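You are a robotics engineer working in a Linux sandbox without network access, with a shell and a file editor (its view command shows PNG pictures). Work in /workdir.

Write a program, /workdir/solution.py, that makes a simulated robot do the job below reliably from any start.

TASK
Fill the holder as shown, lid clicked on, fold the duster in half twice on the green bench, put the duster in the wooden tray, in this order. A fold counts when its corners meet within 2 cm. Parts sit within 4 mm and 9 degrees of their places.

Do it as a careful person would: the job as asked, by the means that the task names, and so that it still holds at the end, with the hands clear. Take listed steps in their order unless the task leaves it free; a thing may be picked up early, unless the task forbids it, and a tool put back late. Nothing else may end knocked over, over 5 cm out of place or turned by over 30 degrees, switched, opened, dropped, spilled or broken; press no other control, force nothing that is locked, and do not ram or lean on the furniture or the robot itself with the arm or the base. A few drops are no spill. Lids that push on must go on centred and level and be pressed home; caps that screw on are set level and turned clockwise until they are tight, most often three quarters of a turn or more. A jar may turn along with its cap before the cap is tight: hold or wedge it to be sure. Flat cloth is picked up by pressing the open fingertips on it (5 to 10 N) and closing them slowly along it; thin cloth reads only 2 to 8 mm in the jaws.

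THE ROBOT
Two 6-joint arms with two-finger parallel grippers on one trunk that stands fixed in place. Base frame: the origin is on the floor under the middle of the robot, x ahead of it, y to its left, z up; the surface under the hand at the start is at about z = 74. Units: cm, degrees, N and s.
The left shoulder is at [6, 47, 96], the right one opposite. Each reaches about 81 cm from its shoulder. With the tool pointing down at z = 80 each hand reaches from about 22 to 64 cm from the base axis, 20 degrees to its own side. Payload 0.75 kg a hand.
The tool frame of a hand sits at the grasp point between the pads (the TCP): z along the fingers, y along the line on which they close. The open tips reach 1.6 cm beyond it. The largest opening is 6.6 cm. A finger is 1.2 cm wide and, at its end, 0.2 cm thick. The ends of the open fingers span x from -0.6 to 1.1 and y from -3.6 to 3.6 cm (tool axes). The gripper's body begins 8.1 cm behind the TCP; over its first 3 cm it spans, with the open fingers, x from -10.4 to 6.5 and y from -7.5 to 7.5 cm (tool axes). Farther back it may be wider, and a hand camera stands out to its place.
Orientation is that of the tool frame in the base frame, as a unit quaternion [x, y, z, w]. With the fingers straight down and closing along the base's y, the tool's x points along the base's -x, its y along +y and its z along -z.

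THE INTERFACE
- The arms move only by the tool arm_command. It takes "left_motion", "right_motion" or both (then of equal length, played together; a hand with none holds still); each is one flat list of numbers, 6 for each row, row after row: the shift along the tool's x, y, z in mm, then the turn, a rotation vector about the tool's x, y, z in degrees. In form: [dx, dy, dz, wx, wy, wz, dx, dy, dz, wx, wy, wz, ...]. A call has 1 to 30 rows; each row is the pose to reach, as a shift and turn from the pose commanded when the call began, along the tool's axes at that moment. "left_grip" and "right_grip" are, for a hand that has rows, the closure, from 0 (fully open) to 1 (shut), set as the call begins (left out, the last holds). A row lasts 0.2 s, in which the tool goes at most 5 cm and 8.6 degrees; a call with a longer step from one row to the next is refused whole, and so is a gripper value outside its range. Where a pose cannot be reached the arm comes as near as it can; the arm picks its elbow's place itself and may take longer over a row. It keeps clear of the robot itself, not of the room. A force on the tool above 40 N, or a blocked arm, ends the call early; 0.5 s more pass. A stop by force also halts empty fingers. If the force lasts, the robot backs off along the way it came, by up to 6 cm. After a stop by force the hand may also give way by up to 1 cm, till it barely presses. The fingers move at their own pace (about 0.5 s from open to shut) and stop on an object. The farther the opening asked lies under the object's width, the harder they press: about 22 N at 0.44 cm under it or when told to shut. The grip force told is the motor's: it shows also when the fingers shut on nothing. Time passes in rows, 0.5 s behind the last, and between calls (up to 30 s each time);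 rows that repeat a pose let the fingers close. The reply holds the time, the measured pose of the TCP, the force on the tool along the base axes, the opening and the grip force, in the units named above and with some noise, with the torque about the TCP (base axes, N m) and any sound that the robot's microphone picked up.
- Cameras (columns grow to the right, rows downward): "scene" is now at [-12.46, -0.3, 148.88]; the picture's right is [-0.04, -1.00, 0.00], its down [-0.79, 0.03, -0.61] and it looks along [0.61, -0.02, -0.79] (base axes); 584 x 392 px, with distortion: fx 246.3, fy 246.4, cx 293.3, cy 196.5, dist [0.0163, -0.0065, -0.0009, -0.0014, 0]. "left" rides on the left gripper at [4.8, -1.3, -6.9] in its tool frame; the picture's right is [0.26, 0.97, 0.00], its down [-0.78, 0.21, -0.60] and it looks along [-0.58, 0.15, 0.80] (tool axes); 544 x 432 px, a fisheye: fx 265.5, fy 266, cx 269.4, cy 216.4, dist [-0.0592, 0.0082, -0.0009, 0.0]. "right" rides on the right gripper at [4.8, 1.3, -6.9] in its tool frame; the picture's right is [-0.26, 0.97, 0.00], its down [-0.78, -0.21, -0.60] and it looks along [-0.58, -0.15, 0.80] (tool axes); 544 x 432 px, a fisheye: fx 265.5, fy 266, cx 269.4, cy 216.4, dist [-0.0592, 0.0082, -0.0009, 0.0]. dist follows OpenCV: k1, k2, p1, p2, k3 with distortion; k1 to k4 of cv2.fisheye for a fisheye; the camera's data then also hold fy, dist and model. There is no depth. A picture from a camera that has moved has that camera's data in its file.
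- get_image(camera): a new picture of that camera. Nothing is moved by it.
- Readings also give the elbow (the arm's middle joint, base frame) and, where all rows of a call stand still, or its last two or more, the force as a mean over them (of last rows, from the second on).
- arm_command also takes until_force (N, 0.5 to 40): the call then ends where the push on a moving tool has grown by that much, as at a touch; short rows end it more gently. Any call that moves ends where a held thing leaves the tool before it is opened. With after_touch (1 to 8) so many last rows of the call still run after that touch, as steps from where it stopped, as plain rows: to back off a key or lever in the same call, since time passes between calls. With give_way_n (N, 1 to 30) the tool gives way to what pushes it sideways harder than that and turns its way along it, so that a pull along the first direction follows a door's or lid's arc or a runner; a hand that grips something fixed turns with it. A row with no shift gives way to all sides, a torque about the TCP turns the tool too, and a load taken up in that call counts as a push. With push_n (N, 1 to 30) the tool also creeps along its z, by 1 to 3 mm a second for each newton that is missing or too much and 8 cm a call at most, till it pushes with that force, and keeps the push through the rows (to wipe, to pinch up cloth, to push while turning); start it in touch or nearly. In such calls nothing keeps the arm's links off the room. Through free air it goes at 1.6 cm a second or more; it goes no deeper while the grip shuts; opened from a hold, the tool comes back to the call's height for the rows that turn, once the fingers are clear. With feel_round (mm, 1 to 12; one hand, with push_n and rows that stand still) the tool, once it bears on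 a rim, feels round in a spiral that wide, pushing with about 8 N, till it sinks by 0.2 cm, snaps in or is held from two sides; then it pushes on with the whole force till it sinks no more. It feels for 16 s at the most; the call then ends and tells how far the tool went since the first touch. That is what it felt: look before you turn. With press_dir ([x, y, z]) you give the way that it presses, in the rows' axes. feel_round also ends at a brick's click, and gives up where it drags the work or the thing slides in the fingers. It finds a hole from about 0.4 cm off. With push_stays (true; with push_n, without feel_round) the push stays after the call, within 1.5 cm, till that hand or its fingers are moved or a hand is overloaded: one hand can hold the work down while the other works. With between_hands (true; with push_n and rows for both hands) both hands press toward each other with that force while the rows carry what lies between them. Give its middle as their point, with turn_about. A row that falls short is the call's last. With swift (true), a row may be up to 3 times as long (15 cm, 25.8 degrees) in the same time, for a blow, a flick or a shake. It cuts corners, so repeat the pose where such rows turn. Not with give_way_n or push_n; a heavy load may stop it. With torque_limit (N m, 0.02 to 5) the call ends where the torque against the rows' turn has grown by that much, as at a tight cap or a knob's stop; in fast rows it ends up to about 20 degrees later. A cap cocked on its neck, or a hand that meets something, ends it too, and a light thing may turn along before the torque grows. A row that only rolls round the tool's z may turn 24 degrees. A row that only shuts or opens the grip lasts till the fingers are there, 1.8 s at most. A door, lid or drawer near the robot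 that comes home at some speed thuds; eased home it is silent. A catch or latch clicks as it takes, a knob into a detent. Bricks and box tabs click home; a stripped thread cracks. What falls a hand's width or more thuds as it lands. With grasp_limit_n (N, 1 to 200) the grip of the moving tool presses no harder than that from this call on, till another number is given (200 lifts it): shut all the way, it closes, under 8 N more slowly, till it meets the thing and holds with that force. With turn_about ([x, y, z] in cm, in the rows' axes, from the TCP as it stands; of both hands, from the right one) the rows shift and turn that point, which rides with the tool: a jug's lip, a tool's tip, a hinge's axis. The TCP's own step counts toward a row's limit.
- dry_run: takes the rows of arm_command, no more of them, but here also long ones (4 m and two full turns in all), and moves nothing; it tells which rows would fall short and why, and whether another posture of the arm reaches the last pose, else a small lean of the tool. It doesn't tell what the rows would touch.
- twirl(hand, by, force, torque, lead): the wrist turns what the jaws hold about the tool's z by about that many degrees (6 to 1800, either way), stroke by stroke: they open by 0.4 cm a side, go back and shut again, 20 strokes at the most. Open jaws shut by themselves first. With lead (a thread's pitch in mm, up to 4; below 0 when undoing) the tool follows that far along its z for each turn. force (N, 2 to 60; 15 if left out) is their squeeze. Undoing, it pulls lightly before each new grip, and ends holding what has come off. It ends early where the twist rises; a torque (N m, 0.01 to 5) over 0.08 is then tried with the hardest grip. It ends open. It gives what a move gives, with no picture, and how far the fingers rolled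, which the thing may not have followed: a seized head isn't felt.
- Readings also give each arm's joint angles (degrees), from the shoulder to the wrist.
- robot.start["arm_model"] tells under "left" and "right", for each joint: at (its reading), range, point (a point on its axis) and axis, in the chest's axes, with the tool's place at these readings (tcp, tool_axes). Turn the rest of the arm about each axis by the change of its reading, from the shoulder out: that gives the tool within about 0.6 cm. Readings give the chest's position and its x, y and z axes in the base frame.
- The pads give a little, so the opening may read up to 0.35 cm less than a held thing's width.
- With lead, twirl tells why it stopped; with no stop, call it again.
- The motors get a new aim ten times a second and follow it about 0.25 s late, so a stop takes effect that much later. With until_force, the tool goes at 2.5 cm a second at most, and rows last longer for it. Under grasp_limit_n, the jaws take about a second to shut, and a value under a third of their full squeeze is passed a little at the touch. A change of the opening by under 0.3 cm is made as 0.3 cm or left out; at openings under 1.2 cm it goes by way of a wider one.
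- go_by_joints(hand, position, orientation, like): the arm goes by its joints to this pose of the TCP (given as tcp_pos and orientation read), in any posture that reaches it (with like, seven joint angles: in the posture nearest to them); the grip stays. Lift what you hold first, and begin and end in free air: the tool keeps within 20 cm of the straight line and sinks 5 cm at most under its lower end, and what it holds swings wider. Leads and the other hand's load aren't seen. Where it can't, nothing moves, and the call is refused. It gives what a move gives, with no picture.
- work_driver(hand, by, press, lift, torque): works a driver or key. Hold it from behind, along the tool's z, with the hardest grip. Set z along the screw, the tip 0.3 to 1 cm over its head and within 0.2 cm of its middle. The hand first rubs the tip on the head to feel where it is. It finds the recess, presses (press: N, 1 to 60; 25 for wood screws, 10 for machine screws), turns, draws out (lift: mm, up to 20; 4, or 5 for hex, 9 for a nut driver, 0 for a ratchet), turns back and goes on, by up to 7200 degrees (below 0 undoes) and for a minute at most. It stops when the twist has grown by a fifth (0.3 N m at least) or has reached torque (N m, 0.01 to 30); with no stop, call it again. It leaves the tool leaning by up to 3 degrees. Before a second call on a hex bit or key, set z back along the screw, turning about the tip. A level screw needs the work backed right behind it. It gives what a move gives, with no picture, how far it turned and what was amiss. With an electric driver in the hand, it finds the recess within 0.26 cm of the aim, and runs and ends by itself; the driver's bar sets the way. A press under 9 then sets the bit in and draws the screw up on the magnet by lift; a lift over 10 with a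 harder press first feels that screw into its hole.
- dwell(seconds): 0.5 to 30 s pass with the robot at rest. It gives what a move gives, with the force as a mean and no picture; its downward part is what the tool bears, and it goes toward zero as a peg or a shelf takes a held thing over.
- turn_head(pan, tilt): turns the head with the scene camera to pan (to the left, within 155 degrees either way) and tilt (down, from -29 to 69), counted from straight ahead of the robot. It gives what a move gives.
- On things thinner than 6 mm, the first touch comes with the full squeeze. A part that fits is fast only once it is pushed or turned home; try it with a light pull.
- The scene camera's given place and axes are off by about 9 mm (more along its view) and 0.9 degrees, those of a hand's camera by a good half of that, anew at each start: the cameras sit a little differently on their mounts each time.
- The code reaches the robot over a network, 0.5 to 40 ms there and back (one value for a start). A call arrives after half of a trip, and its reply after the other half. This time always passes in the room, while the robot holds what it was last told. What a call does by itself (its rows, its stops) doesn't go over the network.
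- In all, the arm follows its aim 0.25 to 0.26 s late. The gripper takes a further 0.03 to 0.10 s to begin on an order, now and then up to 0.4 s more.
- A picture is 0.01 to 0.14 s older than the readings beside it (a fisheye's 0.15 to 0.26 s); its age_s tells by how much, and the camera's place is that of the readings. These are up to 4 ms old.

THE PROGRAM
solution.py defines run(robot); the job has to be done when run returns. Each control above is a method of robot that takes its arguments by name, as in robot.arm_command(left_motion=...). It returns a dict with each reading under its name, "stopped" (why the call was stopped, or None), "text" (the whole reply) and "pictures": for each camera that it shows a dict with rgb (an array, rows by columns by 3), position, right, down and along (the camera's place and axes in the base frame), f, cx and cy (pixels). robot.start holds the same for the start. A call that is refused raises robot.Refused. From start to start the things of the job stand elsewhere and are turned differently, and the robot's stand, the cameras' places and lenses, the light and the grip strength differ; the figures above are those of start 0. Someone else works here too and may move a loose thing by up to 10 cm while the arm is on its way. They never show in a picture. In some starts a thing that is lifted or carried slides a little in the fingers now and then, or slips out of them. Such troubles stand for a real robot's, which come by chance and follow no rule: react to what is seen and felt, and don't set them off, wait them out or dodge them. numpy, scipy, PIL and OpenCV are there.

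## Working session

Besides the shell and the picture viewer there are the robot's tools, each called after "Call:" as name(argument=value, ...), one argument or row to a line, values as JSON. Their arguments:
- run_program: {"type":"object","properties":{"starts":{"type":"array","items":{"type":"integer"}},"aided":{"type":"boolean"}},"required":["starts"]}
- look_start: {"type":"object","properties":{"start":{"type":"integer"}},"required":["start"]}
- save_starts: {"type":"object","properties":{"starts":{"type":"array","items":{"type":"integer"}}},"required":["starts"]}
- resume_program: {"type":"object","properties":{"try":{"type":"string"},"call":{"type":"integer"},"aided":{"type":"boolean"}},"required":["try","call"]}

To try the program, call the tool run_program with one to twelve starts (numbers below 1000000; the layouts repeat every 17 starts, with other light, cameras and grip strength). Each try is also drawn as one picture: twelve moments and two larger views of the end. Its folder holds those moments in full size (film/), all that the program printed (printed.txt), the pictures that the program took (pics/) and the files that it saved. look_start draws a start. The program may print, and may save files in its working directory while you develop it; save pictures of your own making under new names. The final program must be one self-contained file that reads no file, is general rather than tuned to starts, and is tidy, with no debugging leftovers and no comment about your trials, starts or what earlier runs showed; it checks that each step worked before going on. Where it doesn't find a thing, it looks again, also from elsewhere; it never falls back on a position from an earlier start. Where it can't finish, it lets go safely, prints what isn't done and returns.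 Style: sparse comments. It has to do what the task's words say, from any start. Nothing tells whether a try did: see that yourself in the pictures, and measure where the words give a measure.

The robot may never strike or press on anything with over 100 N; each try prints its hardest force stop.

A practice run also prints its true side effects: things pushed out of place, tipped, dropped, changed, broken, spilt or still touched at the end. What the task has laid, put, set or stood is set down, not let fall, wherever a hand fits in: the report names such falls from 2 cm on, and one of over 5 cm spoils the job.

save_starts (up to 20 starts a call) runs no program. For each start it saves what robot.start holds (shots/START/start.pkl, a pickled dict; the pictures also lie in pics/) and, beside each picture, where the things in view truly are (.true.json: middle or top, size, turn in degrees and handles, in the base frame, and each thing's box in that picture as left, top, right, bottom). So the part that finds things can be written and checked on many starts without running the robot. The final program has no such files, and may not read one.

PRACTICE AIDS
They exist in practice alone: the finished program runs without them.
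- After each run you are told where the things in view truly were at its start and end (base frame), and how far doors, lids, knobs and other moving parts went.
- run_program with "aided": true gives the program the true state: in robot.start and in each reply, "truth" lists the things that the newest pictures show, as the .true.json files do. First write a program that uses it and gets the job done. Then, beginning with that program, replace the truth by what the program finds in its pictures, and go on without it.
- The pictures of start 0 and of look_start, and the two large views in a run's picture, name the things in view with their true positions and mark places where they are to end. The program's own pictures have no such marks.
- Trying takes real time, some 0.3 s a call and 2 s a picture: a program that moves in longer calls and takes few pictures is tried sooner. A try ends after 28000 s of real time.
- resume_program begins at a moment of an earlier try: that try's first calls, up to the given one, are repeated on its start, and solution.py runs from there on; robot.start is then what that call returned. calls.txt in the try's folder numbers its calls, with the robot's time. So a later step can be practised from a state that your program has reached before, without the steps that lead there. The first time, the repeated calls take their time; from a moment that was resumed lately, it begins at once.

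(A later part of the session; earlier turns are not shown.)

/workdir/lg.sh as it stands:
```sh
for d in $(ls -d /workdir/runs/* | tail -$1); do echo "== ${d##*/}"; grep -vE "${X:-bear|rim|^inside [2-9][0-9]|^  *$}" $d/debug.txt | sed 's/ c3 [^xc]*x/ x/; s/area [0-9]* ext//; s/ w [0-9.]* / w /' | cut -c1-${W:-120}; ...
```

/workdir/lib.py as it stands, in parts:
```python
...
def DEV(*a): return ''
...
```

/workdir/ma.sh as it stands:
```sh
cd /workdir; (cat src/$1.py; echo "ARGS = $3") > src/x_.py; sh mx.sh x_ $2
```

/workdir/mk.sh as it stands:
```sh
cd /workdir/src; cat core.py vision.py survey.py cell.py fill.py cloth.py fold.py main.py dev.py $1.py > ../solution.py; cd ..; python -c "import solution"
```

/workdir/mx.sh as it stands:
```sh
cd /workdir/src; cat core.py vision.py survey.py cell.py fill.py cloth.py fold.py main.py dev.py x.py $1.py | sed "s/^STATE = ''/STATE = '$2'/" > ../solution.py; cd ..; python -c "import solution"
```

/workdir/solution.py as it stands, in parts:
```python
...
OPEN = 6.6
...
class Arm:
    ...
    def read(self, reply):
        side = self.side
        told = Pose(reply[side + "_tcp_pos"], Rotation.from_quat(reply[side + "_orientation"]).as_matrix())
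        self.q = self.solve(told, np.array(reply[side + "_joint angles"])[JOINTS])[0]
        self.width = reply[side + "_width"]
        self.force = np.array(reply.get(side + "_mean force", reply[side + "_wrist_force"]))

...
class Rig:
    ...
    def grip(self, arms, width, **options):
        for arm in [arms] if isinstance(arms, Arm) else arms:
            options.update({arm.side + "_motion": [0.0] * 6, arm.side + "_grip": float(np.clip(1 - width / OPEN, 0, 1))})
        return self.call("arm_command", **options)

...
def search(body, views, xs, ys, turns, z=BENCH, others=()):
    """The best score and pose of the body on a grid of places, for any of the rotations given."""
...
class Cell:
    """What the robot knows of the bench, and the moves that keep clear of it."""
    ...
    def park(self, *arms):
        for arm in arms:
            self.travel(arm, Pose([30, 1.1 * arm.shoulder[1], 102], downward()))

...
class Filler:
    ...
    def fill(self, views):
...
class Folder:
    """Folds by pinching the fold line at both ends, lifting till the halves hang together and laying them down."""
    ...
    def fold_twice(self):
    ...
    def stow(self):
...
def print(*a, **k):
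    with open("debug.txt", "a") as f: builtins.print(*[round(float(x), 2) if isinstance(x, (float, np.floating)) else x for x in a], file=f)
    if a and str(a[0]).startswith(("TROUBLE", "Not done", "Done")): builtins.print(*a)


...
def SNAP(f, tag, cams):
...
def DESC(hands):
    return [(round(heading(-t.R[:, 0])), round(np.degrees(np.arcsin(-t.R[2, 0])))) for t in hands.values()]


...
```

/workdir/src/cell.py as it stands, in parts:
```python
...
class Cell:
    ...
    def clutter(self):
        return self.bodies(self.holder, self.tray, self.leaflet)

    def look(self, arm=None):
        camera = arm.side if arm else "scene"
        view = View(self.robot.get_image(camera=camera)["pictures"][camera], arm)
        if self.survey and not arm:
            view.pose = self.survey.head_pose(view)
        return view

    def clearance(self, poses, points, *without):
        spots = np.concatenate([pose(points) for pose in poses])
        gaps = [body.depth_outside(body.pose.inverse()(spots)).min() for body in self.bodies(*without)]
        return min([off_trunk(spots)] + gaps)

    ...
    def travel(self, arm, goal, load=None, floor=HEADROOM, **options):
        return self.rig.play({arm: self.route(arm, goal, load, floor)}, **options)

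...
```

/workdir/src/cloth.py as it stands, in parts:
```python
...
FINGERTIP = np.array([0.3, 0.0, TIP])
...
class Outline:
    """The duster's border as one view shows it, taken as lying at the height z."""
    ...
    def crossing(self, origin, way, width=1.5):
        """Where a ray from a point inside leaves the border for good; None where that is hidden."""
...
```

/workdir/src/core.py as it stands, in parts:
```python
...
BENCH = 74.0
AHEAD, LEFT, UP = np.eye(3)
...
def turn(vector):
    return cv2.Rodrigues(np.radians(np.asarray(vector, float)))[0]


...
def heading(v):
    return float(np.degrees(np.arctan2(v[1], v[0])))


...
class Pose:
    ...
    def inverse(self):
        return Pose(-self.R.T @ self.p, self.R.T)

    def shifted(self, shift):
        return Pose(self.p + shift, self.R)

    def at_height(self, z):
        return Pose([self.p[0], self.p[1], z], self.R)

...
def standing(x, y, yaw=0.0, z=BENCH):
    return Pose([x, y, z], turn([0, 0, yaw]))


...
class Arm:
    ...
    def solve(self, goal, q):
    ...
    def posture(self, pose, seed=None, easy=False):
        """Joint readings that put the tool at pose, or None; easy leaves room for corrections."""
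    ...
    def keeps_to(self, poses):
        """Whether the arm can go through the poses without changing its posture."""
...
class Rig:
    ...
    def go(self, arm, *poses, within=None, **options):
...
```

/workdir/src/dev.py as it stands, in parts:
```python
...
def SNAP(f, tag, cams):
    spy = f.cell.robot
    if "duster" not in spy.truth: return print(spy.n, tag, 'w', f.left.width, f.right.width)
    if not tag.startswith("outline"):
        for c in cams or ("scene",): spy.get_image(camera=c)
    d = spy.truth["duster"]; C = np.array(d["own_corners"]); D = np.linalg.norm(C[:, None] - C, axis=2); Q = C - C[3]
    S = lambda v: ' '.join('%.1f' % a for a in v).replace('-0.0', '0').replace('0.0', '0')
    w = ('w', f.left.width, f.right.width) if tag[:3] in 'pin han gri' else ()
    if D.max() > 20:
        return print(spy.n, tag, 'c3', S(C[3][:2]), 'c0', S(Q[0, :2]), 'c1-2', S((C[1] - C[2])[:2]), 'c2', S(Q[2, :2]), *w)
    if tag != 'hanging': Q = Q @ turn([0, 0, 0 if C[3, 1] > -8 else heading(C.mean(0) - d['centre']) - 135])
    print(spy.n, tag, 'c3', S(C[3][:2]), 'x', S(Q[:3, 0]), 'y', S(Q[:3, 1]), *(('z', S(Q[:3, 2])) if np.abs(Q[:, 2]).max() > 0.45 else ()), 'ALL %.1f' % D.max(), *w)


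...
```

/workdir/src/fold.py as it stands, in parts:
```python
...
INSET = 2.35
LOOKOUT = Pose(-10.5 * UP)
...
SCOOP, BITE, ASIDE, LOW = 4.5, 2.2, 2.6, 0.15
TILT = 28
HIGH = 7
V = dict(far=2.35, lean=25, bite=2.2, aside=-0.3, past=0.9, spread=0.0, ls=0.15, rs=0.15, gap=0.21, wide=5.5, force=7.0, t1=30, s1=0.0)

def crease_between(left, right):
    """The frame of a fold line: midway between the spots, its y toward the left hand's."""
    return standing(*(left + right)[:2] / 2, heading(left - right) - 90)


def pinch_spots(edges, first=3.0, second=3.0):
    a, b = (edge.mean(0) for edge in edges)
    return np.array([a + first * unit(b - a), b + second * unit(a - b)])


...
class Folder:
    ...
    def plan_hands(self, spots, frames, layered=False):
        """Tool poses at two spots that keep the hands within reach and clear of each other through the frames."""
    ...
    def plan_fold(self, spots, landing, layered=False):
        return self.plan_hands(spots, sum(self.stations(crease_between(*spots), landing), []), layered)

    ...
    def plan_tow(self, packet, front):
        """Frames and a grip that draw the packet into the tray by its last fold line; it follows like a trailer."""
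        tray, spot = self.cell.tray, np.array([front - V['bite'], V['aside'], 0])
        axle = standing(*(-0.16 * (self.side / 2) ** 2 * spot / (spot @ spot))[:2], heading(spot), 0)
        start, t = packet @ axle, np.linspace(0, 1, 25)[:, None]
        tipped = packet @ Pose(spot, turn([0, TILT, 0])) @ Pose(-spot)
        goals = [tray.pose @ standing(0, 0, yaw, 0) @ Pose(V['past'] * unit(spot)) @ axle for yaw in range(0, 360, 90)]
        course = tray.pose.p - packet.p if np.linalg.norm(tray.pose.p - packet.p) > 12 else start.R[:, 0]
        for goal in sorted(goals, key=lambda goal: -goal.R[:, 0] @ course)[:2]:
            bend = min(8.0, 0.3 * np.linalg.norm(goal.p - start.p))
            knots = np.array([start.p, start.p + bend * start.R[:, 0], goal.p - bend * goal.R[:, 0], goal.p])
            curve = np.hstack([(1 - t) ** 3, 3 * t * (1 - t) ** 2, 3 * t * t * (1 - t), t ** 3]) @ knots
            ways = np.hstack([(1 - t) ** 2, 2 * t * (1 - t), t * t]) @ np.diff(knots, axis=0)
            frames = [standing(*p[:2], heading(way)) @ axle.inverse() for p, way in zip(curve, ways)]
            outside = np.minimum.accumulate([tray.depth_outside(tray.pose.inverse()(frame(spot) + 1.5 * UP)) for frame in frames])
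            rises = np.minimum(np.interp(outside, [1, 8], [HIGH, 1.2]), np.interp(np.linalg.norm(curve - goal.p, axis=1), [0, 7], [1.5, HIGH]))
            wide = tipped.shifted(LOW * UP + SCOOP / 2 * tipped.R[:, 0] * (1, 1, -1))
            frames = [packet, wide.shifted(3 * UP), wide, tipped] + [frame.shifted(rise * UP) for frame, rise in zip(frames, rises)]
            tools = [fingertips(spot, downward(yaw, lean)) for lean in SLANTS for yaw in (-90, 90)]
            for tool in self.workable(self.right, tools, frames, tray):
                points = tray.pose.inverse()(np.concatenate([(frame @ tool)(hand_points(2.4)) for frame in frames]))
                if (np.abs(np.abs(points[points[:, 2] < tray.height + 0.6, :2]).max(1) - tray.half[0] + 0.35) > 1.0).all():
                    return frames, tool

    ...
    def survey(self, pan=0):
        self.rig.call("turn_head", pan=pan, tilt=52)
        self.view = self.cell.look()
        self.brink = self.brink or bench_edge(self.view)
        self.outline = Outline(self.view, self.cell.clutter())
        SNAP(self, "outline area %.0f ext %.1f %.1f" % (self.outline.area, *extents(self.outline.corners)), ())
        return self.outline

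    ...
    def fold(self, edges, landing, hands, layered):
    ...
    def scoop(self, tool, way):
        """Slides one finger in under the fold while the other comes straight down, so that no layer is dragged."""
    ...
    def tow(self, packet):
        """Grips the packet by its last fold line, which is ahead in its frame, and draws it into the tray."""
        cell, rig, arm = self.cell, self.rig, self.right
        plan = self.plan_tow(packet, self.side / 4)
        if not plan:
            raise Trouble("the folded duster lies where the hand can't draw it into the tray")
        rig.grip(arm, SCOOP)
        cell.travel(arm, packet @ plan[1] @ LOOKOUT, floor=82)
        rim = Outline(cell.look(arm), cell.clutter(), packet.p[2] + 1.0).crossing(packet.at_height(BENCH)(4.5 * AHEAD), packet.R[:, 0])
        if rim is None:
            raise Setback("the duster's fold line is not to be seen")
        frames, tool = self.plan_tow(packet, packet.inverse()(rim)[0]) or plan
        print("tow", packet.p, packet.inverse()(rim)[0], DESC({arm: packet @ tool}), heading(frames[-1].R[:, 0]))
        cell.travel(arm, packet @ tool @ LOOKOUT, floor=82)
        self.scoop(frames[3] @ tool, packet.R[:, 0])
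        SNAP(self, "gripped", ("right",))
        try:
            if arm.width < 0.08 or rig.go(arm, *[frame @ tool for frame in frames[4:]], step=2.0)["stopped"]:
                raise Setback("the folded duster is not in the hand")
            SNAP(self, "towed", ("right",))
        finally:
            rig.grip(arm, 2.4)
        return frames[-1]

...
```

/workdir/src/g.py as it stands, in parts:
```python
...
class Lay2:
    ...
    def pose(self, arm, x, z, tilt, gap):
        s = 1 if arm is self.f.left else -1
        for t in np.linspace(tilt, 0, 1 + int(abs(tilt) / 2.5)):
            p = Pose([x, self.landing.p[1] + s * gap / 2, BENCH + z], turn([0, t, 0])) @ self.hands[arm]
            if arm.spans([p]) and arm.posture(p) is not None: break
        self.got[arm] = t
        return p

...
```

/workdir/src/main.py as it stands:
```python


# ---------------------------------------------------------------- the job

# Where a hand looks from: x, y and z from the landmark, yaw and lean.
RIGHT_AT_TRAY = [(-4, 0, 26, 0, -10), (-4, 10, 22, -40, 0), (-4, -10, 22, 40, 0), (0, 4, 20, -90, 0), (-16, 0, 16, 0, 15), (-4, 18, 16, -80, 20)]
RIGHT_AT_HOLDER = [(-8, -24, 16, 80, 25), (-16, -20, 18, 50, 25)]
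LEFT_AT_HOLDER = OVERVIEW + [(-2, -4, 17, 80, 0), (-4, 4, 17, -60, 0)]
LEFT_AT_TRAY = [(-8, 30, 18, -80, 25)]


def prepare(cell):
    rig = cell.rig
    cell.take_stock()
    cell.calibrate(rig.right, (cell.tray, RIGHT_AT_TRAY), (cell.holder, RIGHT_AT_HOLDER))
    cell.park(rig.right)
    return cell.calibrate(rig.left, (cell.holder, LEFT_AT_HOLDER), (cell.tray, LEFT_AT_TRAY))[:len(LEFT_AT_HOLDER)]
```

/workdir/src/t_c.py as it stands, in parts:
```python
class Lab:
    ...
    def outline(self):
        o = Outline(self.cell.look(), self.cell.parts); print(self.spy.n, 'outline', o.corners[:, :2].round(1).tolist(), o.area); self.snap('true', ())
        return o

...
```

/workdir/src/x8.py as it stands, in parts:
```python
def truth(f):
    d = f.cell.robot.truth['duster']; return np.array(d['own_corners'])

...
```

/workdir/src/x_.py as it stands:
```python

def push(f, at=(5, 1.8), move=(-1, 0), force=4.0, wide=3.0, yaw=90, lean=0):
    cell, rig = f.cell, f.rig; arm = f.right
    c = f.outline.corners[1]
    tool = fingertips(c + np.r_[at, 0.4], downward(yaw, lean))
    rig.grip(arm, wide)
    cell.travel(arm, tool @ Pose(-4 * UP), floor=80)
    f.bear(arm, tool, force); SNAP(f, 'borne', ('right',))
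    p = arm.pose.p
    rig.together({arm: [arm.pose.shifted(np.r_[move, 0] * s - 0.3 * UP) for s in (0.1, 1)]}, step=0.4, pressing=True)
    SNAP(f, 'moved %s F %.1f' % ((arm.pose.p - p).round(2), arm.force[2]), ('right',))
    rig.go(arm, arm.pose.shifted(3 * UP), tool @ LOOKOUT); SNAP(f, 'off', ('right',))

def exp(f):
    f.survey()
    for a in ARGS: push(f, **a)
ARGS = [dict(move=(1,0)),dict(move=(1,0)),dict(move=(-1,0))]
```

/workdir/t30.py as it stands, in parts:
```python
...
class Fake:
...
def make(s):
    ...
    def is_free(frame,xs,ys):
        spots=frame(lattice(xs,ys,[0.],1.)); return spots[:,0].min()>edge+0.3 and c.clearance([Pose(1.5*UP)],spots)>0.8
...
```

```bash
cd /workdir; cat >> src/main.py <<'E'


def work(cell, steps):
    """Does the job and strikes each step off the list."""
    Filler(cell).fill(prepare(cell))
    steps.pop(0)
    cell.park(cell.rig.left)
    folder = Folder(cell)
    folder.fold_twice()
    steps.pop(0)
    folder.stow()
    steps.pop(0)


def run(robot):
    cell = Cell(robot)
    steps = ["filling the holder", "folding the duster", "putting the duster in the tray"]
    try:
        work(cell, steps)
    except Trouble as trouble:
        print(f"Not done: {', '.join(steps)} ({trouble}).")
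        with suppress(Trouble):
            cell.rig.grip(cell.rig.arms, OPEN)
            cell.park(*cell.rig.arms)
E
cat > fin.py <<'E'
import re, sys
src = ''.join(open('/workdir/src/%s.py' % n).read() for n in 'core vision survey cell fill cloth fold main'.split())
out = []
for l in src.split('\n'):
    s = l.strip()
    if s.startswith(('print(', 'SNAP(')) and 'Not done' not in s: continue
    out.append(l)
src = '\n'.join(out)
m = re.search(r'^V = (dict\(.*\))\n', src, re.M)
if m:
    V = eval(m.group(1)); src = src.replace(m.group(0), '')
    src = re.sub(r"V\['(\w+)'\]", lambda k: repr(V[k.group(1)]), src)
open('/workdir/solution.py', 'w').write(src)
assert not re.search(r'SNAP|DEV\(|DESC|robot\.n\b|V\.get', src)
compile(src, 'solution.py', 'exec')
print(len(src.split('\n')), 'lines')
E
python fin.py && python -c "import solution"; cat t30.py lib.py
```

```text
import pickle,numpy as np,json,glob,time,sys
import solution
from solution import *
from builtins import print
solution.print=lambda *a,**k:None
class Fake:
    def __init__(s,st): s.start=st
def make(s):
    st=pickle.load(open(f'shots/{s}/start.pkl','rb'))
    T=json.load(open(glob.glob(f'shots/{s}/pics/*scene*.true.json')[0])); T=T.get('things',T) if isinstance(T,dict) else T
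    D={t['name']:t for t in T}; c=Cell(Fake(st)); b=[t['top'] for t in T if t['name']=='green bench'][0]
    v=View(st['pictures']['scene'])
    c.holder.pose=standing(b[0]-10,b[1]+34)
    t=D['wooden tray']; c.tray.pose=standing(*(t.get('centre') or t['top'])[:2],t['yaw'])
    for p in c.parts:
        x,y,_=Holder.sockets.get(p.name,Holder.sockets['tin']); p.pose=c.holder.pose@Pose([x,y,1 if p.name!='lid' else 4.2])
    f=Folder(c); f.view=v; f.side=34.3; edge=c.holder.pose.p[0]-31; f.brink=max(edge,21.75)
    def is_free(frame,xs,ys):
        spots=frame(lattice(xs,ys,[0.],1.)); return spots[:,0].min()>edge+0.3 and c.clearance([Pose(1.5*UP)],spots)>0.8
    f.is_free=is_free
    C=np.array(D['duster']['own_corners']); C[:,2]=74
    return f,c,C
if __name__=='__main__':
  for s in ([int(a) for a in sys.argv[1:]] or range(17)):
    f,c,C=make(s); t0=time.time()
    try:
        sh,l,h=f.plan_first(C); half=17.15; t1=time.time()
        l2,h2=f.plan_second(*(l([[dx,half,0],[dx,-half,0]]) for dx in (0.5,half)))
        q=8.57; fr,tool=f.plan_tow(l2@Pose(q*AHEAD),(q,-q,0))
        print(s,c.holder.pose.p[:2],c.tray.pose.p[:2],'shift',sh[:2],'land',l.p[:2],DESC(h),'|',l2.p[:2],DESC(h2),'tow',DESC({0:fr[0]@tool}),round(np.degrees(np.arcsin(tool.R[2,1]))),round(heading(fr[-1].R[:,0])),'%.0fs'%(t1-t0))
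    except Trouble as e: print(s,c.holder.pose.p[:2],e,'%.0fs'%(time.time()-t0))
import pickle,json,sys,os
for f in os.environ.get('MODS','core vision survey cell fill').split():
    exec(compile(open(f'/workdir/src/{f}.py').read(),f'/workdir/src/{f}.py','exec'))
np.set_printoptions(precision=2,suppress=True,linewidth=200)
def draw(view,bodies,sc=2,box=None,gamma=.8):
    im=cv2.resize((255*(view.lens['rgb']/255.)**gamma).astype(np.uint8),None,fx=sc,fy=sc,interpolation=2)
    cv2.drawContours(im,cv2.findContours(cv2.resize(view.free,None,fx=sc,fy=sc,interpolation=0),1,1)[0],-1,(255,0,255),1)
    for b,pose in bodies:
        l,px,ac,w,n=match_edges(b,pose,view,2,[])
        for u in view.project(pose(b.contour(pose.inverse()(view.pose.p))[:,:3]))*sc+(sc-1)/2: cv2.circle(im,(int(u[0]*16),int(u[1]*16)),10,(0,255,255),-1,16,4)
    if box: im=im[int(box[1]*sc):int(box[3]*sc),int(box[0]*sc):int(box[2]*sc)]
    return im
def sheet(ims,cols,name='pics/a.png'):
    ims=list(ims)
    while len(ims)%cols: ims.append(ims[0]*0)
    cv2.imwrite(name,np.vstack([np.hstack(ims[i:i+cols]) for i in range(0,len(ims),cols)])[:,:,::-1])
def truth(s):
    T={}
    for c in ['scene','left','right']:
        for t in json.load(open(f'/workdir/shots/{s%17}/pics/000_{c}.true.json'))['things']: T[t['name']+('_top' if 'top' in t else '')]=t
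    return T
NAMES={'tin':'polish tin','lid':'red lid','bottle':'lemon oil bottle','brush':'round wax brush','pale stick':'pale filler stick','dark stick':'dark filler stick'}
class Replay:
    class Refused(Exception): pass
    def __init__(s,d):
        L=pickle.load(open(d+'/log.pkl','rb'));s.start=L['start'];s.log=L['log'];s.n=0;s.truth={};s.extra=L.get('extra')
    def __getattr__(s,name):
        def f(**kw):
            nm,k,r=s.log[s.n];s.n+=1;assert nm==name,(nm,name,s.n);return r
        return f
def DEV(*a): return ''
def view_at(cell,n):
    log=cell.robot.log
    r=next(log[i][2] for i in range(n-1,-1,-1) if 'left_tcp_pos' in log[i][2])
    for a in cell.rig.arms:
        a.q=np.array(r[a.side+'_joint angles'])[JOINTS];a.read(r)
    (c,p),=log[n-1][2]['pictures'].items()
    v=View(p,None if c=='scene' else getattr(cell.rig,c))
    if c=='scene': v.pose=cell.survey.head_pose(v)
    return v
def truth_at(cell,n):
    T={}
    for r in [cell.robot.start]+[l[2] for l in cell.robot.log[:n]]:
        for t in r.get('truth') or []: T[t['name']+('_top' if 'top' in t else '')]=t
    return TTraceback (most recent call last):
  File "/workdir/fin.py", line 15, in <module>
    compile(src, 'solution.py', 'exec')
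    ~~~~~~~^^^^^^^^^^^^^^^^^^^^^^^^^^^^
  File "solution.py", line 1898
    self.withdraw()
    ^^^^
IndentationError: expected an indented block after 'except' statement on line 1897
```

```bash
cd /workdir; python - <<'E'
s=open('fin.py').read()
s=s.replace("and 'Not done' not in s: continue","and 'Not done' not in s:\n        if out[-1].strip().startswith('except') and 'SETBACK\", setback)' in s: out[-1] = out[-1].replace(' as setback', ''); out.append(l[:len(l) - len(l.lstrip())] + 'pass')\n        continue")
open('fin.py','w').write(s)
s=open('t30.py').read()
s=s.replace("(q,-q,0))","q)")
open('t30.py','w').write(s)
E
python fin.py && python -c "import solution" && cp solution.py fallback.py; sh mk.sh t_all; python t30.py; cat runs/105_start2/debug.txt; tail -4 runs/105_start12/debug.txt
```

```text
1960 lines
0 [55. 31.] [ 45.5 -36.4] shift [0. 0.] land [28.8 -2.5] [(-90, 0), (90, 0)] | [28.6 -8. ] [(0, 25), (0, 0)] tow [(90, 18)] 0 -105 3s
1 [60. 26.] [ 57.9 -45.8] shift [0. 0.] land [31.8 -5.5] [(91, -10), (91, 0)] | [31.6 -8. ] [(0, 25), (0, 0)] tow [(90, 32)] 0 -88 6s
2 [60. 26.] the duster lies where the hands can't fold it 22s
3 [50. 36.] [ 47.4 -35.8] shift [0. 0.] land [30.3 -4. ] [(-84, 0), (96, 0)] | [30.1 -8. ] [(0, 25), (0, 0)] tow [(90, 25)] 0 -75 4s
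4 [55. 31.] [ 55.1 -39.1] shift [0. 0.] land [30.3 -5.5] [(-92, 0), (88, 0)] | [30.1 -8. ] [(0, 25), (0, 0)] tow [(90, 25)] 0 -94 5s
5 [60. 16.] the duster lies where the hands can't fold it 19s
6 [55. 31.] [ 52.8 -41.4] shift [0. 0.] land [30.3 -5.5] [(-93, 0), (87, 0)] | [30.1 -8. ] [(0, 25), (0, 0)] tow [(90, 25)] 0 -63 5s
7 [55. 21.] [ 41.  -50.3] shift [0. 0.] land [30.3 -5.5] [(84, -6), (84, 0)] | [ 30.1 -11. ] [(0, 25), (0, 0)] tow [(90, 18)] 0 -83 12s
8 [55. 31.] [ 55.9 -43.3] shift [0. 0.] land [30.3 -5.5] [(-91, 0), (89, 0)] | [30.1 -8. ] [(0, 25), (0, 0)] tow [(90, 25)] 0 -63 3s
9 [55. 31.] [ 55.9 -44.2] shift [0. 0.] land [30.3 -5.5] [(-86, 0), (94, 0)] | [30.1 -5. ] [(0, 25), (0, 0)] tow [(90, 32)] 0 -75 3s
10 [55. 21.] [ 47.5 -51.8] shift [0. 0.] land [30.3 -5.5] [(86, -6), (86, 0)] | [ 30.1 -11. ] [(0, 25), (0, 0)] tow [(90, 18)] 0 -89 9s
11 [55. 36.] [ 51.3 -38. ] shift [0. 0.] land [30.3 -5.5] [(-91, 0), (89, 0)] | [30.1 -8. ] [(0, 25), (0, 0)] tow [(90, 25)] 0 -67 4s
12 [50. 31.] [ 51.3 -44.4] shift [0. 0.] land [30.3 -5.5] [(-92, 0), (88, 0)] | [30.1 -8. ] [(0, 25), (0, 0)] tow [(90, 25)] 0 -96 5s
13 [55. 41.] [ 48.6 -33.5] shift [0. 0.] land [28.8 -2.5] [(-93, 0), (87, 0)] | [28.6 -8. ] [(0, 25), (0, 0)] tow [(90, 18)] 0 -78 3s
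14 [55. 31.] [ 44.2 -36.3] shift [0. 0.] land [30.3 -4. ] [(-91, 0), (89, 0)] | [ 30.1 -11. ] [(0, 25), (0, 0)] tow [(90, 18)] 0 -78 10s
15 [60. 26.] [ 56.8 -42.1] shift [0. 0.] land [31.8 -5.5] [(88, -6), (88, 0)] | [31.6 -8. ] [(0, 25), (0, 0)] tow [(90, 32)] 0 -72 7s
16 [55. 26.] [ 50.7 -43.2] shift [0. 0.] land [30.3 -5.5] [(-90, 0), (90, 0)] | [30.1 -8. ] [(0, 25), (0, 0)] tow [(90, 25)] 0 -99 5s
V {'wide': 5.4, 'ls': 0.1}
4 outline area 1167 ext 34.4 33.5 c3 73.1 8.0 c0 -34.2 0.1 c1-2 -34.1 0 c2 0.5 -34.3
TROUBLE the duster lies where the hands can't fold it
time 100.68
65 outline area 314 ext 16.1 17.0 c3 27.5 -3.1 x 1.0 -0.5 -0.2 y 1.4 -1.6 0.5 ALL 3.4
inside 44.37 [-13.3   35.46] 18.52
TROUBLE the folded duster lies where the hand can't draw it into the tray
time 344.89
```

```bash
cd /workdir; cat > t64.py <<'E'
from t30 import *
for s in map(int,sys.argv[1:]):
    f,c,C=make(s); half=17.15; q=8.57
    print(s,'tray',c.tray.pose.p[:2],heading(c.tray.pose.R[:,0]),'holder',c.holder.pose.p[:2],c.holder.half if hasattr(c.holder,'half') else '', C[:,:2].ravel())
    print(' tow from hem x,y:')
    for x in (28,30,32,34,36):
        print('  ',x,''.join('#' if f.plan_tow(standing(x+q,y),q) else '.' for y in range(4,-18,-1)))
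    print(' strip free / hands (y 0..-15)')
    for x in (30.3,31.8,33.3,34.8):
        o=''
        for y in np.arange(0,-15,-1.5):
            l=standing(x,y); st=[l([[dx,half,0],[dx,-half,0]]) for dx in (0.5,half)]
            sp=pinch_spots(st,1.2,INSET)
            o+=' '+('F' if f.is_free(l,(-2,half+1),(-half-.5,half+.5)) else '.')+('H' if f.plan_hands(sp,[crease_between(*sp)],True) else '.')+''.join('#' if f.plan_fold(sp,standing(x-.2,yy),True) else '.' for yy in (1,-2,-5,-8,-11))
        print('  ',x,o)
E
python t64.py 2 5 12
```

```text
2 tray [ 47.2 -46.2] -80.0 holder [60. 26.] (4.0, 11.5) [ 38.9   8.1  39.5 -26.3  73.6 -26.3  73.1   8. ]
 tow from hem x,y:
   28 ..........############
   30 ............##########
   32 ...............#######
   34 ...................###
   36 ......................
 strip free / hands (y 0..-15)
   30.3  ....... .H.#### .H##### .H##### .H##### .H##### .H####. ....... ....... .......
   31.8  F...... F...... FH.#### FH##### FH##### FH##### FH####. F...... F...... F......
   33.3  F...... F...... F...... FH.#### FH##### FH##### F...... F...... F...... F......
   34.8  F...... F...... F...... F...... FH.#### FH.###. F...... F...... F...... F......
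5 tray [ 45.8 -51.6] -97.0 holder [60. 16.] (4.0, 11.5) [ 32.3  -0.7  31.5 -35.   65.6 -36.5  66.5  -2.2]
 tow from hem x,y:
   28 ...........###########
   30 ..............########
   32 .................#####
   34 ...................###
   36 .....................#
 strip free / hands (y 0..-15)
   30.3  ....... .H##### .H##### .H##### .H##### .H##### .H####. ....... ....... .......
   31.8  F...... F...... FH.#### FH##### FH##### FH##### FH####. F...... F...... F......
   33.3  F...... F...... F...... FH.#### FH##### FH##### F...... F...... F...... F......
   34.8  F...... F...... F...... F...... FH.#### FH.###. F...... F...... F...... F......
12 tray [ 51.3 -44.4] -96.00000000000001 holder [50. 31.] (4.0, 11.5) [ 23.2  17.5  22.2 -16.9  56.4 -18.5  57.2  15.8]
 tow from hem x,y:
   28 .........#############
   30 ............##########
   32 ...............#######
   34 ....................##
   36 ......................
 strip free / hands (y 0..-15)
   30.3  F...... FH##### FH##### FH##### FH##### FH##### FH####. F...... F...... .......
   31.8  F...... F...... FH##### FH##### FH##### FH##### FH####. F...... F...... .......
   33.3  F...... F...... F...... FH##### FH##### FH##### F...... F...... F...... .......
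   34.8  F...... F...... F...... F...... FH.#### FH.###. F...... F...... F...... .......
```

```bash
cd /workdir; cat > t65.py <<'E'
from t30 import *
def workable(self, arm, tools, frames, *without):
    body = self.hand[self.hand[:, 2] < -6]
    o=[]
    for tool in tools:
        poses = [frames[0] @ tool @ LOOKOUT] + [frame @ tool for frame in frames]
        hands = [self.hand] * 2 + [self.fist] * (len(poses) - 3) + [self.hand]
        low=[pose(body)[:, 2].min()-BENCH for pose in poses]
        sp=[np.linalg.norm(p(arm.wrist)-arm.shoulder) for p in poses]
        d=DESC({0:frames[0]@tool})[0]
        if d[0]>0 and d[1]>=10: print('   ',d,'low %.1f@%d'%(min(low),np.argmin(low)),'span %.1f@%d'%(max(sp),np.argmax(sp)),'keeps',arm.keeps_to(poses),'clear %.1f'%min(self.cell.clearance([pose], hand, *without) for pose, hand in zip(poses, hands)))
    print(' end yaw',heading(frames[-1].R[:,0]))
    return []
Folder.workable=workable
f,c,C=make(2); f.plan_tow(standing(32+8.57,-7),8.57); print(f.right.span)
E
python t65.py
```

```text
    (90, 10) low 3.7@4 span 64.2@3 keeps False clear 14.5
    (90, 18) low 3.3@4 span 62.3@3 keeps False clear 16.4
    (90, 25) low 2.8@4 span 60.7@3 keeps False clear 15.9
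    (90, 32) low 1.9@4 span 59.1@3 keeps False clear 14.2
    (90, 38) low 1.0@4 span 57.8@3 keeps False clear 12.9
    (90, 44) low 0.0@4 span 56.6@3 keeps False clear 11.7
 end yaw -80.00000000000004
    (90, 10) low 3.7@4 span 64.2@3 keeps False clear 11.2
    (90, 18) low 3.3@4 span 62.3@3 keeps False clear 10.3
    (90, 25) low 2.8@4 span 60.7@3 keeps False clear 8.3
    (90, 32) low 1.9@4 span 59.1@3 keeps False clear 6.4
    (90, 38) low 1.0@4 span 57.8@3 keeps False clear 5.0
    (90, 44) low 0.0@4 span 56.6@3 keeps False clear 3.7
 end yaw 9.999999999999979
60.57978472562645
```

```bash
cd /workdir; cat > t66.py <<'E'
from t30 import *
def workable(self, arm, tools, frames, *without):
    for tool in tools:
        poses = [frames[0] @ tool @ LOOKOUT] + [frame @ tool for frame in frames]
        d=DESC({0:frames[0]@tool})[0]
        if d in ((90,32),):
            q=arm.posture(poses[0])
            for i,p in enumerate(poses):
                q2,ok=arm.solve(p,q if q is not None else arm.q); q=q2
                if i<7 or i%5==0: print(i,q.round(0),ok,arm.posture(p,q) is not None, p.p.round(1))
    raise SystemExit
Folder.workable=workable
f,c,C=make(2); print(f.right.limits.T); f.plan_tow(standing(32+8.57,-7),8.57)
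E
python t66.py
```

```text
[[-175. -104.    2. -175. -105. -175.]
 [ 175.   70.  178.  175.  126.  175.]]
0 [ 29.  34.  89.  39.  47. -85.] True True [ 46.9 -13.5  84.5]
1 [ 35.  49.  80.  43.  40. -86.] True True [46.9 -7.9 75.6]
2 [ 29.  67.  38.  41.  84. -61.] True True [49.7 -7.9 79.6]
3 [ 29.  71.  36.  41.  82. -62.] True False [49.7 -7.9 76.6]
4 [ 30.  66.  48.  43.  77. -66.] True True [47.7 -7.9 75.4]
5 [ 35.  47.  80.  42.  41. -85.] True True [46.9 -7.9 76.8]
6 [ 33.  42.  92.  46.  30. -80.] True True [ 47.2 -11.4  76.8]
10 [ 32.  30. 117.  74.   4. -80.] True False [ 45.4 -21.2  76.8]
15 [  24.   20.  127.  161.   -1. -160.] True False [ 45.4 -30.   80.2]
20 [   9.   14.  130.  221.   -6. -227.] True False [ 46.4 -39.5  82.6]
25 [  -6.   17.  129.  251.  -10. -267.] True False [ 47.3 -48.3  81.2]
```

```bash
cd /workdir; python - <<'E'
s=open('src/fold.py').read()
s=s.replace("t1=30, s1=0.0)","t1=30, s1=0.0, tt=0, high=7, steps=0)")
s=s.replace("""        tipped = packet @ Pose(spot, turn([0, TILT, 0])) @ Pose(-spot)
""","""        tipped, trailing = (Pose(spot, turn([0, tilt, 0])) @ Pose(-spot) for tilt in (TILT, V['tt']))
        tipped = packet @ tipped
""")
s=s.replace("[frame.shifted(rise * UP) for frame, rise in zip(frames, rises)]","[frame.shifted(rise * UP) @ trailing for frame, rise in zip(frames, rises)]")
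s=s.replace("[1, 8], [HIGH, 1.2]","[1, 8], [V['high'], 1.2]").replace("[0, 7], [1.5, HIGH]","[0, 7], [1.5, V['high']]")
s=s.replace("""            if arm.width < 0.08 or rig.go(arm, *[frame @ tool for frame in frames[4:]], step=2.0)["stopped"]:""","""            if V['steps']:
                for k in range(4, 29, 4):
                    rig.go(arm, *[frame @ tool for frame in frames[max(4, k - 3):k + 1]], step=2.0); SNAP(self, "tow %d z %.0f" % (k, arm.pose.p[2] - 75.6), ())
            elif arm.width < 0.08 or rig.go(arm, *[frame @ tool for frame in frames[4:]], step=2.0)["stopped"]:""")
open('src/fold.py','w').write(s)
E
cat > src/x5.py <<'E'

def exp(f):
    V.update(ARGS); f.survey(); f.stow()
E
for s in 0 35 38 42 34 7 37 9; do echo $s $(grep -h "outline.*ALL" runs/105_start$s/debug.txt | head -1 | cut -c1-3); done; sh ma.sh x5 c38 "dict(steps=1)"; grep -h "outline.*ALL" runs/105_start38/debug.txt
```

```text
0 71
35 73
38 65
42 66
34 71
7 66
37 70
9 65
65 outline area 315 ext 17.8 16.1 c3 27.7 -1.5 x 0.3 0.2 0 y 1.3 0.5 1.2 ALL 1.3
90 outline area 291 ext 17.1 15.7 c3 64.2 -31.2 x 0.2 0.1 0.4 y 1.5 -0.1 0.3 ALL 1.6
```

Call:
resume_program(
  try="105_start38",
  call=65,
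  aided=true,
)

```text
start 38: the program ran to its end; ended at 202 s after 38 calls; force stops 0; side effects: none; picture: runs/115_start38/film.png
truly, at the start (base frame, cm): polish tin middle [45.1, 20.2, 76.1], turned 174.0 degrees; lemon oil bottle middle [28.3, 36.7, 78.7], turned 114.0 degrees; round wax brush middle [55.0, 48.4, 79.6], turned 48.0 degrees; pale filler stick middle [42.3, 38.7, 77.1], turned -110.0 degrees; dark filler stick middle [47.3, 27.7, 77.1], turned 65.0 degrees; red lid middle [36.2, 23.6, 74.6], turned 104.0 degrees; duster middle [43.7, -6.0, 74.0], its own corners [[26.7, 12.4, 74.1], [25.7, -22.0, 74.1], [59.9, -23.6, 74.1], [60.7, 10.7, 74.1]], 100% lying open; green bench top [65.0, -3.0, 74.0], turned -90.0 degrees; wooden tray top [55.1, -39.1, 74.5], turned -94.0 degrees
truly, at the end (base frame, cm): polish tin middle [45.1, 20.2, 76.1], turned 174.0 degrees; lemon oil bottle middle [28.3, 36.7, 78.7], turned 114.0 degrees; round wax brush middle [55.0, 48.4, 79.6], turned 48.0 degrees; pale filler stick middle [42.3, 38.7, 77.1], turned -110.0 degrees; dark filler stick middle [47.3, 27.7, 77.1], turned 65.0 degrees; red lid middle [36.2, 23.6, 74.6], turned 104.0 degrees; duster middle [56.5, -38.6, 74.8], its own corners [[67.0, -32.7, 74.6], [65.8, -32.4, 74.9], [66.1, -32.8, 74.7], [65.8, -32.3, 74.7]], 27% lying open; green bench top [65.0, -3.0, 74.0], turned -90.0 degrees; wooden tray top [55.1, -39.1, 74.5], turned -94.0 degrees; wooden tray middle [55.1, -39.1, 75.5], turned -94.0 degrees
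```

```bash
cd /workdir; sh lg.sh 1;  sh ma.sh x5 c38 "dict(steps=1,tt=28)"
```

```text
== 115_start38
2 outline  17.8 16.3 x 0.3 0.2 0 y 1.3 0.5 1.2 ALL 1.3
tow [36.62 -8.5  74.  ] 7.88 [(90, 18)] -93.98
16 gripped x 0.2 0.1 0.1 y 1.3 0.6 1.1 ALL 1.3 w 0.55
18 tow 4 z 1 x 0.2 0 0.1 y 1.3 0.7 1.1 ALL 1.3
20 tow 8 z 1 x 0.7 0.3 0.5 y 1.1 0.3 0.6 ALL 1.3
22 tow 12 z 2 x 0.9 0.3 0.6 y 0.9 0.2 0.5 ALL 1.3
24 tow 16 z 7 x 0.2 0.1 0.3 y 1.3 0.4 0.7 ALL 1.3
26 tow 20 z 7 x 0.1 0 0.3 y 1.2 0.4 0.7 ALL 1.2
28 tow 24 z 5 x 0.2 0.1 0.2 y 1.3 0.1 0.5 ALL 1.3
30 tow 28 z 2 x 0.1 0 0.3 y 1.3 0 0.4 ALL 1.3
31 towed x 0.1 0 0.3 y 1.3 0 0.4 ALL 1.3
38 outline  16.8 16.1 x 0.1 0.1 0.4 y 1.3 0 0.4 ALL 1.3
inside 11.43 [-0.26  2.23] -10.67
```

Call:
resume_program(
  try="105_start38",
  call=65,
  aided=true,
)

```text
start 38: the program ran to its end; ended at 149 s after 2 calls; force stops 0; side effects: none; picture: runs/116_start38/film.png
truly, at the start (base frame, cm): polish tin middle [45.1, 20.2, 76.1], turned 174.0 degrees; lemon oil bottle middle [28.3, 36.7, 78.7], turned 114.0 degrees; round wax brush middle [55.0, 48.4, 79.6], turned 48.0 degrees; pale filler stick middle [42.3, 38.7, 77.1], turned -110.0 degrees; dark filler stick middle [47.3, 27.7, 77.1], turned 65.0 degrees; red lid middle [36.2, 23.6, 74.6], turned 104.0 degrees; duster middle [43.7, -6.0, 74.0], its own corners [[26.7, 12.4, 74.1], [25.7, -22.0, 74.1], [59.9, -23.6, 74.1], [60.7, 10.7, 74.1]], 100% lying open; green bench top [65.0, -3.0, 74.0], turned -90.0 degrees; wooden tray top [55.1, -39.1, 74.5], turned -94.0 degrees
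truly, at the end (base frame, cm): polish tin middle [45.1, 20.2, 76.1], turned 174.0 degrees; lemon oil bottle middle [28.3, 36.7, 78.7], turned 114.0 degrees; round wax brush middle [55.0, 48.4, 79.6], turned 48.0 degrees; pale filler stick middle [42.3, 38.7, 77.1], turned -110.0 degrees; dark filler stick middle [47.3, 27.7, 77.1], turned 65.0 degrees; red lid middle [36.2, 23.6, 74.6], turned 104.0 degrees; duster middle [35.9, -8.7, 74.8], its own corners [[28.0, -0.2, 74.1], [27.9, -1.0, 74.4], [27.7, -0.3, 74.3], [27.7, -1.5, 74.2]], 26% lying open; green bench top [65.0, -3.0, 74.0], turned -90.0 degrees; wooden tray top [55.1, -39.1, 74.5], turned -94.0 degrees; wooden tray middle [55.1, -39.1, 75.5], turned -94.0 degrees
TROUBLE the folded duster lies where the hand can't draw it into the tray
```

```bash
cd /workdir; sh lg.sh 1
```

```text
== 116_start38
2 outline  17.9 16.1 x 0.3 0.2 0 y 1.3 0.5 1.2 ALL 1.3
TROUBLE the folded duster lies where the hand can't draw it into the tray
```

```bash
cd /workdir; cat > src/x10.py <<'E'

def exp(f):
    f.survey(); cell, rig, arm = f.cell, f.rig, f.right
    packet = standing(*f.outline.corners.mean(0)[:2], 0)
    plan = f.plan_tow(packet, f.side / 4)
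    rig.grip(arm, SCOOP)
    cell.travel(arm, packet @ plan[1] @ LOOKOUT, floor=82)
    rim = Outline(cell.look(arm), cell.clutter(), packet.p[2] + 1.0).crossing(packet.at_height(BENCH)(4.5 * AHEAD), packet.R[:, 0])
    frames, tool = f.plan_tow(packet, packet.inverse()(rim)[0])
    f.scoop(frames[3] @ tool, packet.R[:, 0]); SNAP(f, "gripped", ("right",))
    spot = tool(FINGERTIP)
    for x, y, z, roll, tilt, yaw in ARGS:
        rig.go(arm, packet @ Pose(spot + (x, y, z), turn([0, 0, yaw]) @ turn([roll, tilt, 0])) @ Pose(-spot) @ tool, step=1.5)
        cell.look(); d = cell.robot.truth['duster']; C = np.array(d['own_corners'])
        SNAP(f, "%s h %.0f" % ((x, y, z, roll, tilt, yaw), heading(C.mean(0) - d['centre']) - 135), ("right",))
E
sed -i "s/0 if C\[3, 1\] > -8 else heading/0 if C[3, 1] > -8 and tag[0] != '(' else heading/" src/dev.py
sh ma.sh x10 c38 "[(0,0,1.2,0,0,0),(0,-2,1.2,0,0,0),(0,-4,1.2,0,0,0),(0,-2,1.2,0,0,0),(0,0,1.2,0,0,0),(0,2,1.2,0,0,0),(0,0,1.2,0,0,0),(0,0,1.2,0,0,-20),(0,0,1.2,0,0,0),(0,0,1.2,0,0,20),(0,0,1.2,0,0,0),(0,0,1.2,-15,0,0),(0,0,1.2,0,0,0),(0,0,1.2,15,0,0),(0,0,1.2,0,0,0),(0,0,7,0,0,0),(2,0,1.2,0,0,0),(5,0,1.2,0,0,0)]"
```

```text
(no output)
```

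Call:
resume_program(
  try="105_start38",
  call=65,
  aided=true,
)

```text
start 38: the program ran to its end; ended at 203 s after 71 calls; force stops 0; side effects: duster is still touched; picture: runs/117_start38/film.png
truly, at the start (base frame, cm): polish tin middle [45.1, 20.2, 76.1], turned 174.0 degrees; lemon oil bottle middle [28.3, 36.7, 78.7], turned 114.0 degrees; round wax brush middle [55.0, 48.4, 79.6], turned 48.0 degrees; pale filler stick middle [42.3, 38.7, 77.1], turned -110.0 degrees; dark filler stick middle [47.3, 27.7, 77.1], turned 65.0 degrees; red lid middle [36.2, 23.6, 74.6], turned 104.0 degrees; duster middle [43.7, -6.0, 74.0], its own corners [[26.7, 12.4, 74.1], [25.7, -22.0, 74.1], [59.9, -23.6, 74.1], [60.7, 10.7, 74.1]], 100% lying open; green bench top [65.0, -3.0, 74.0], turned -90.0 degrees; wooden tray top [55.1, -39.1, 74.5], turned -94.0 degrees
truly, at the end (base frame, cm): polish tin middle [45.1, 20.2, 76.1], turned 174.0 degrees; lemon oil bottle middle [28.3, 36.7, 78.7], turned 114.0 degrees; round wax brush middle [55.0, 48.4, 79.6], turned 48.0 degrees; pale filler stick middle [42.3, 38.7, 77.1], turned -110.0 degrees; dark filler stick middle [47.3, 27.7, 77.1], turned 65.0 degrees; red lid middle [36.2, 23.6, 74.6], turned 104.0 degrees; duster middle [40.5, -10.2, 74.5], its own corners [[32.5, -2.5, 74.1], [31.3, -3.2, 74.3], [31.5, -2.9, 74.2], [31.4, -3.8, 74.1]], 26% lying open; green bench top [65.0, -3.0, 74.0], turned -90.0 degrees; wooden tray top [55.1, -39.1, 74.5], turned -94.0 degrees; wooden tray middle [55.1, -39.1, 75.5], turned -94.0 degrees
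```

```bash
cd /workdir; sh lg.sh 1
```

```text
== 117_start38
2 outline  17.9 16.1 x 0.3 0.2 0 y 1.3 0.5 1.2 ALL 1.3
17 gripped x 0.2 0.1 0.1 y 1.3 0.5 1.1 ALL 1.3 w 0.48
20 (0, 0, 1.2, 0, 0, 0) h -1 x 0.7 -0.2 0 y 1.3 0.7 1.0 ALL 1.5
23 (0, -2, 1.2, 0, 0, 0) h -5 x 0.7 -0.2 0 y 1.4 0.7 1.1 ALL 1.5
26 (0, -4, 1.2, 0, 0, 0) h -9 x 0.7 -0.2 -0.1 y 1.3 0.7 1.1 ALL 1.5
29 (0, -2, 1.2, 0, 0, 0) h -1 x 1.1 -0.2 0 y 1.3 0.7 1.1 ALL 1.7
32 (0, 0, 1.2, 0, 0, 0) h 7 x 1.2 -0.2 0 y 1.2 0.7 1.0 ALL 1.6
35 (0, 2, 1.2, 0, 0, 0) h 14 x 1.1 -0.2 0 y 1.3 0.8 1.0 ALL 1.7
38 (0, 0, 1.2, 0, 0, 0) h 7 x 1.4 -0.2 -0.1 y 0.9 0.6 1.0 ALL 1.7
41 (0, 0, 1.2, 0, 0, -20) h 5 x 1.5 -0.2 -0.1 y 1.0 0.7 1.0 ALL 1.8
44 (0, 0, 1.2, 0, 0, 0) h 6 x 1.6 -0.3 -0.1 y 1.1 0.7 1.1 ALL 2.0
47 (0, 0, 1.2, 0, 0, 20) h 7 x 1.7 -0.2 0 y 1.2 0.7 1.0 ALL 2.1
50 (0, 0, 1.2, 0, 0, 0) h 6 x 1.5 -0.2 -0.1 y 1.1 0.6 0.9 ALL 1.9
53 (0, 0, 1.2, -15, 0, 0) h 6 x 1.5 -0.3 -0.1 y 1.1 0.6 0.9 ALL 1.9
56 (0, 0, 1.2, 0, 0, 0) h 7 x 1.6 -0.3 0 y 1.1 0.6 1.0 ALL 2.0
59 (0, 0, 1.2, 15, 0, 0) h 7 x 1.5 -0.3 -0.1 y 1.1 0.6 1.0 ALL 1.9
62 (0, 0, 1.2, 0, 0, 0) h 7 x 1.5 -0.3 -0.1 y 1.1 0.6 0.9 ALL 1.9
65 (0, 0, 7, 0, 0, 0) h 2 x 1.1 -0.3 0 y 1.2 0.6 0.9 ALL 1.6
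68 (2, 0, 1.2, 0, 0, 0) h 6 x 1.2 -0.4 -0.1 y 1.2 0.7 0.9 ALL 1.8
71 (5, 0, 1.2, 0, 0, 0) h 6 x 1.2 0 0.2 y 1.2 0.6 0.9 ALL 1.7
```

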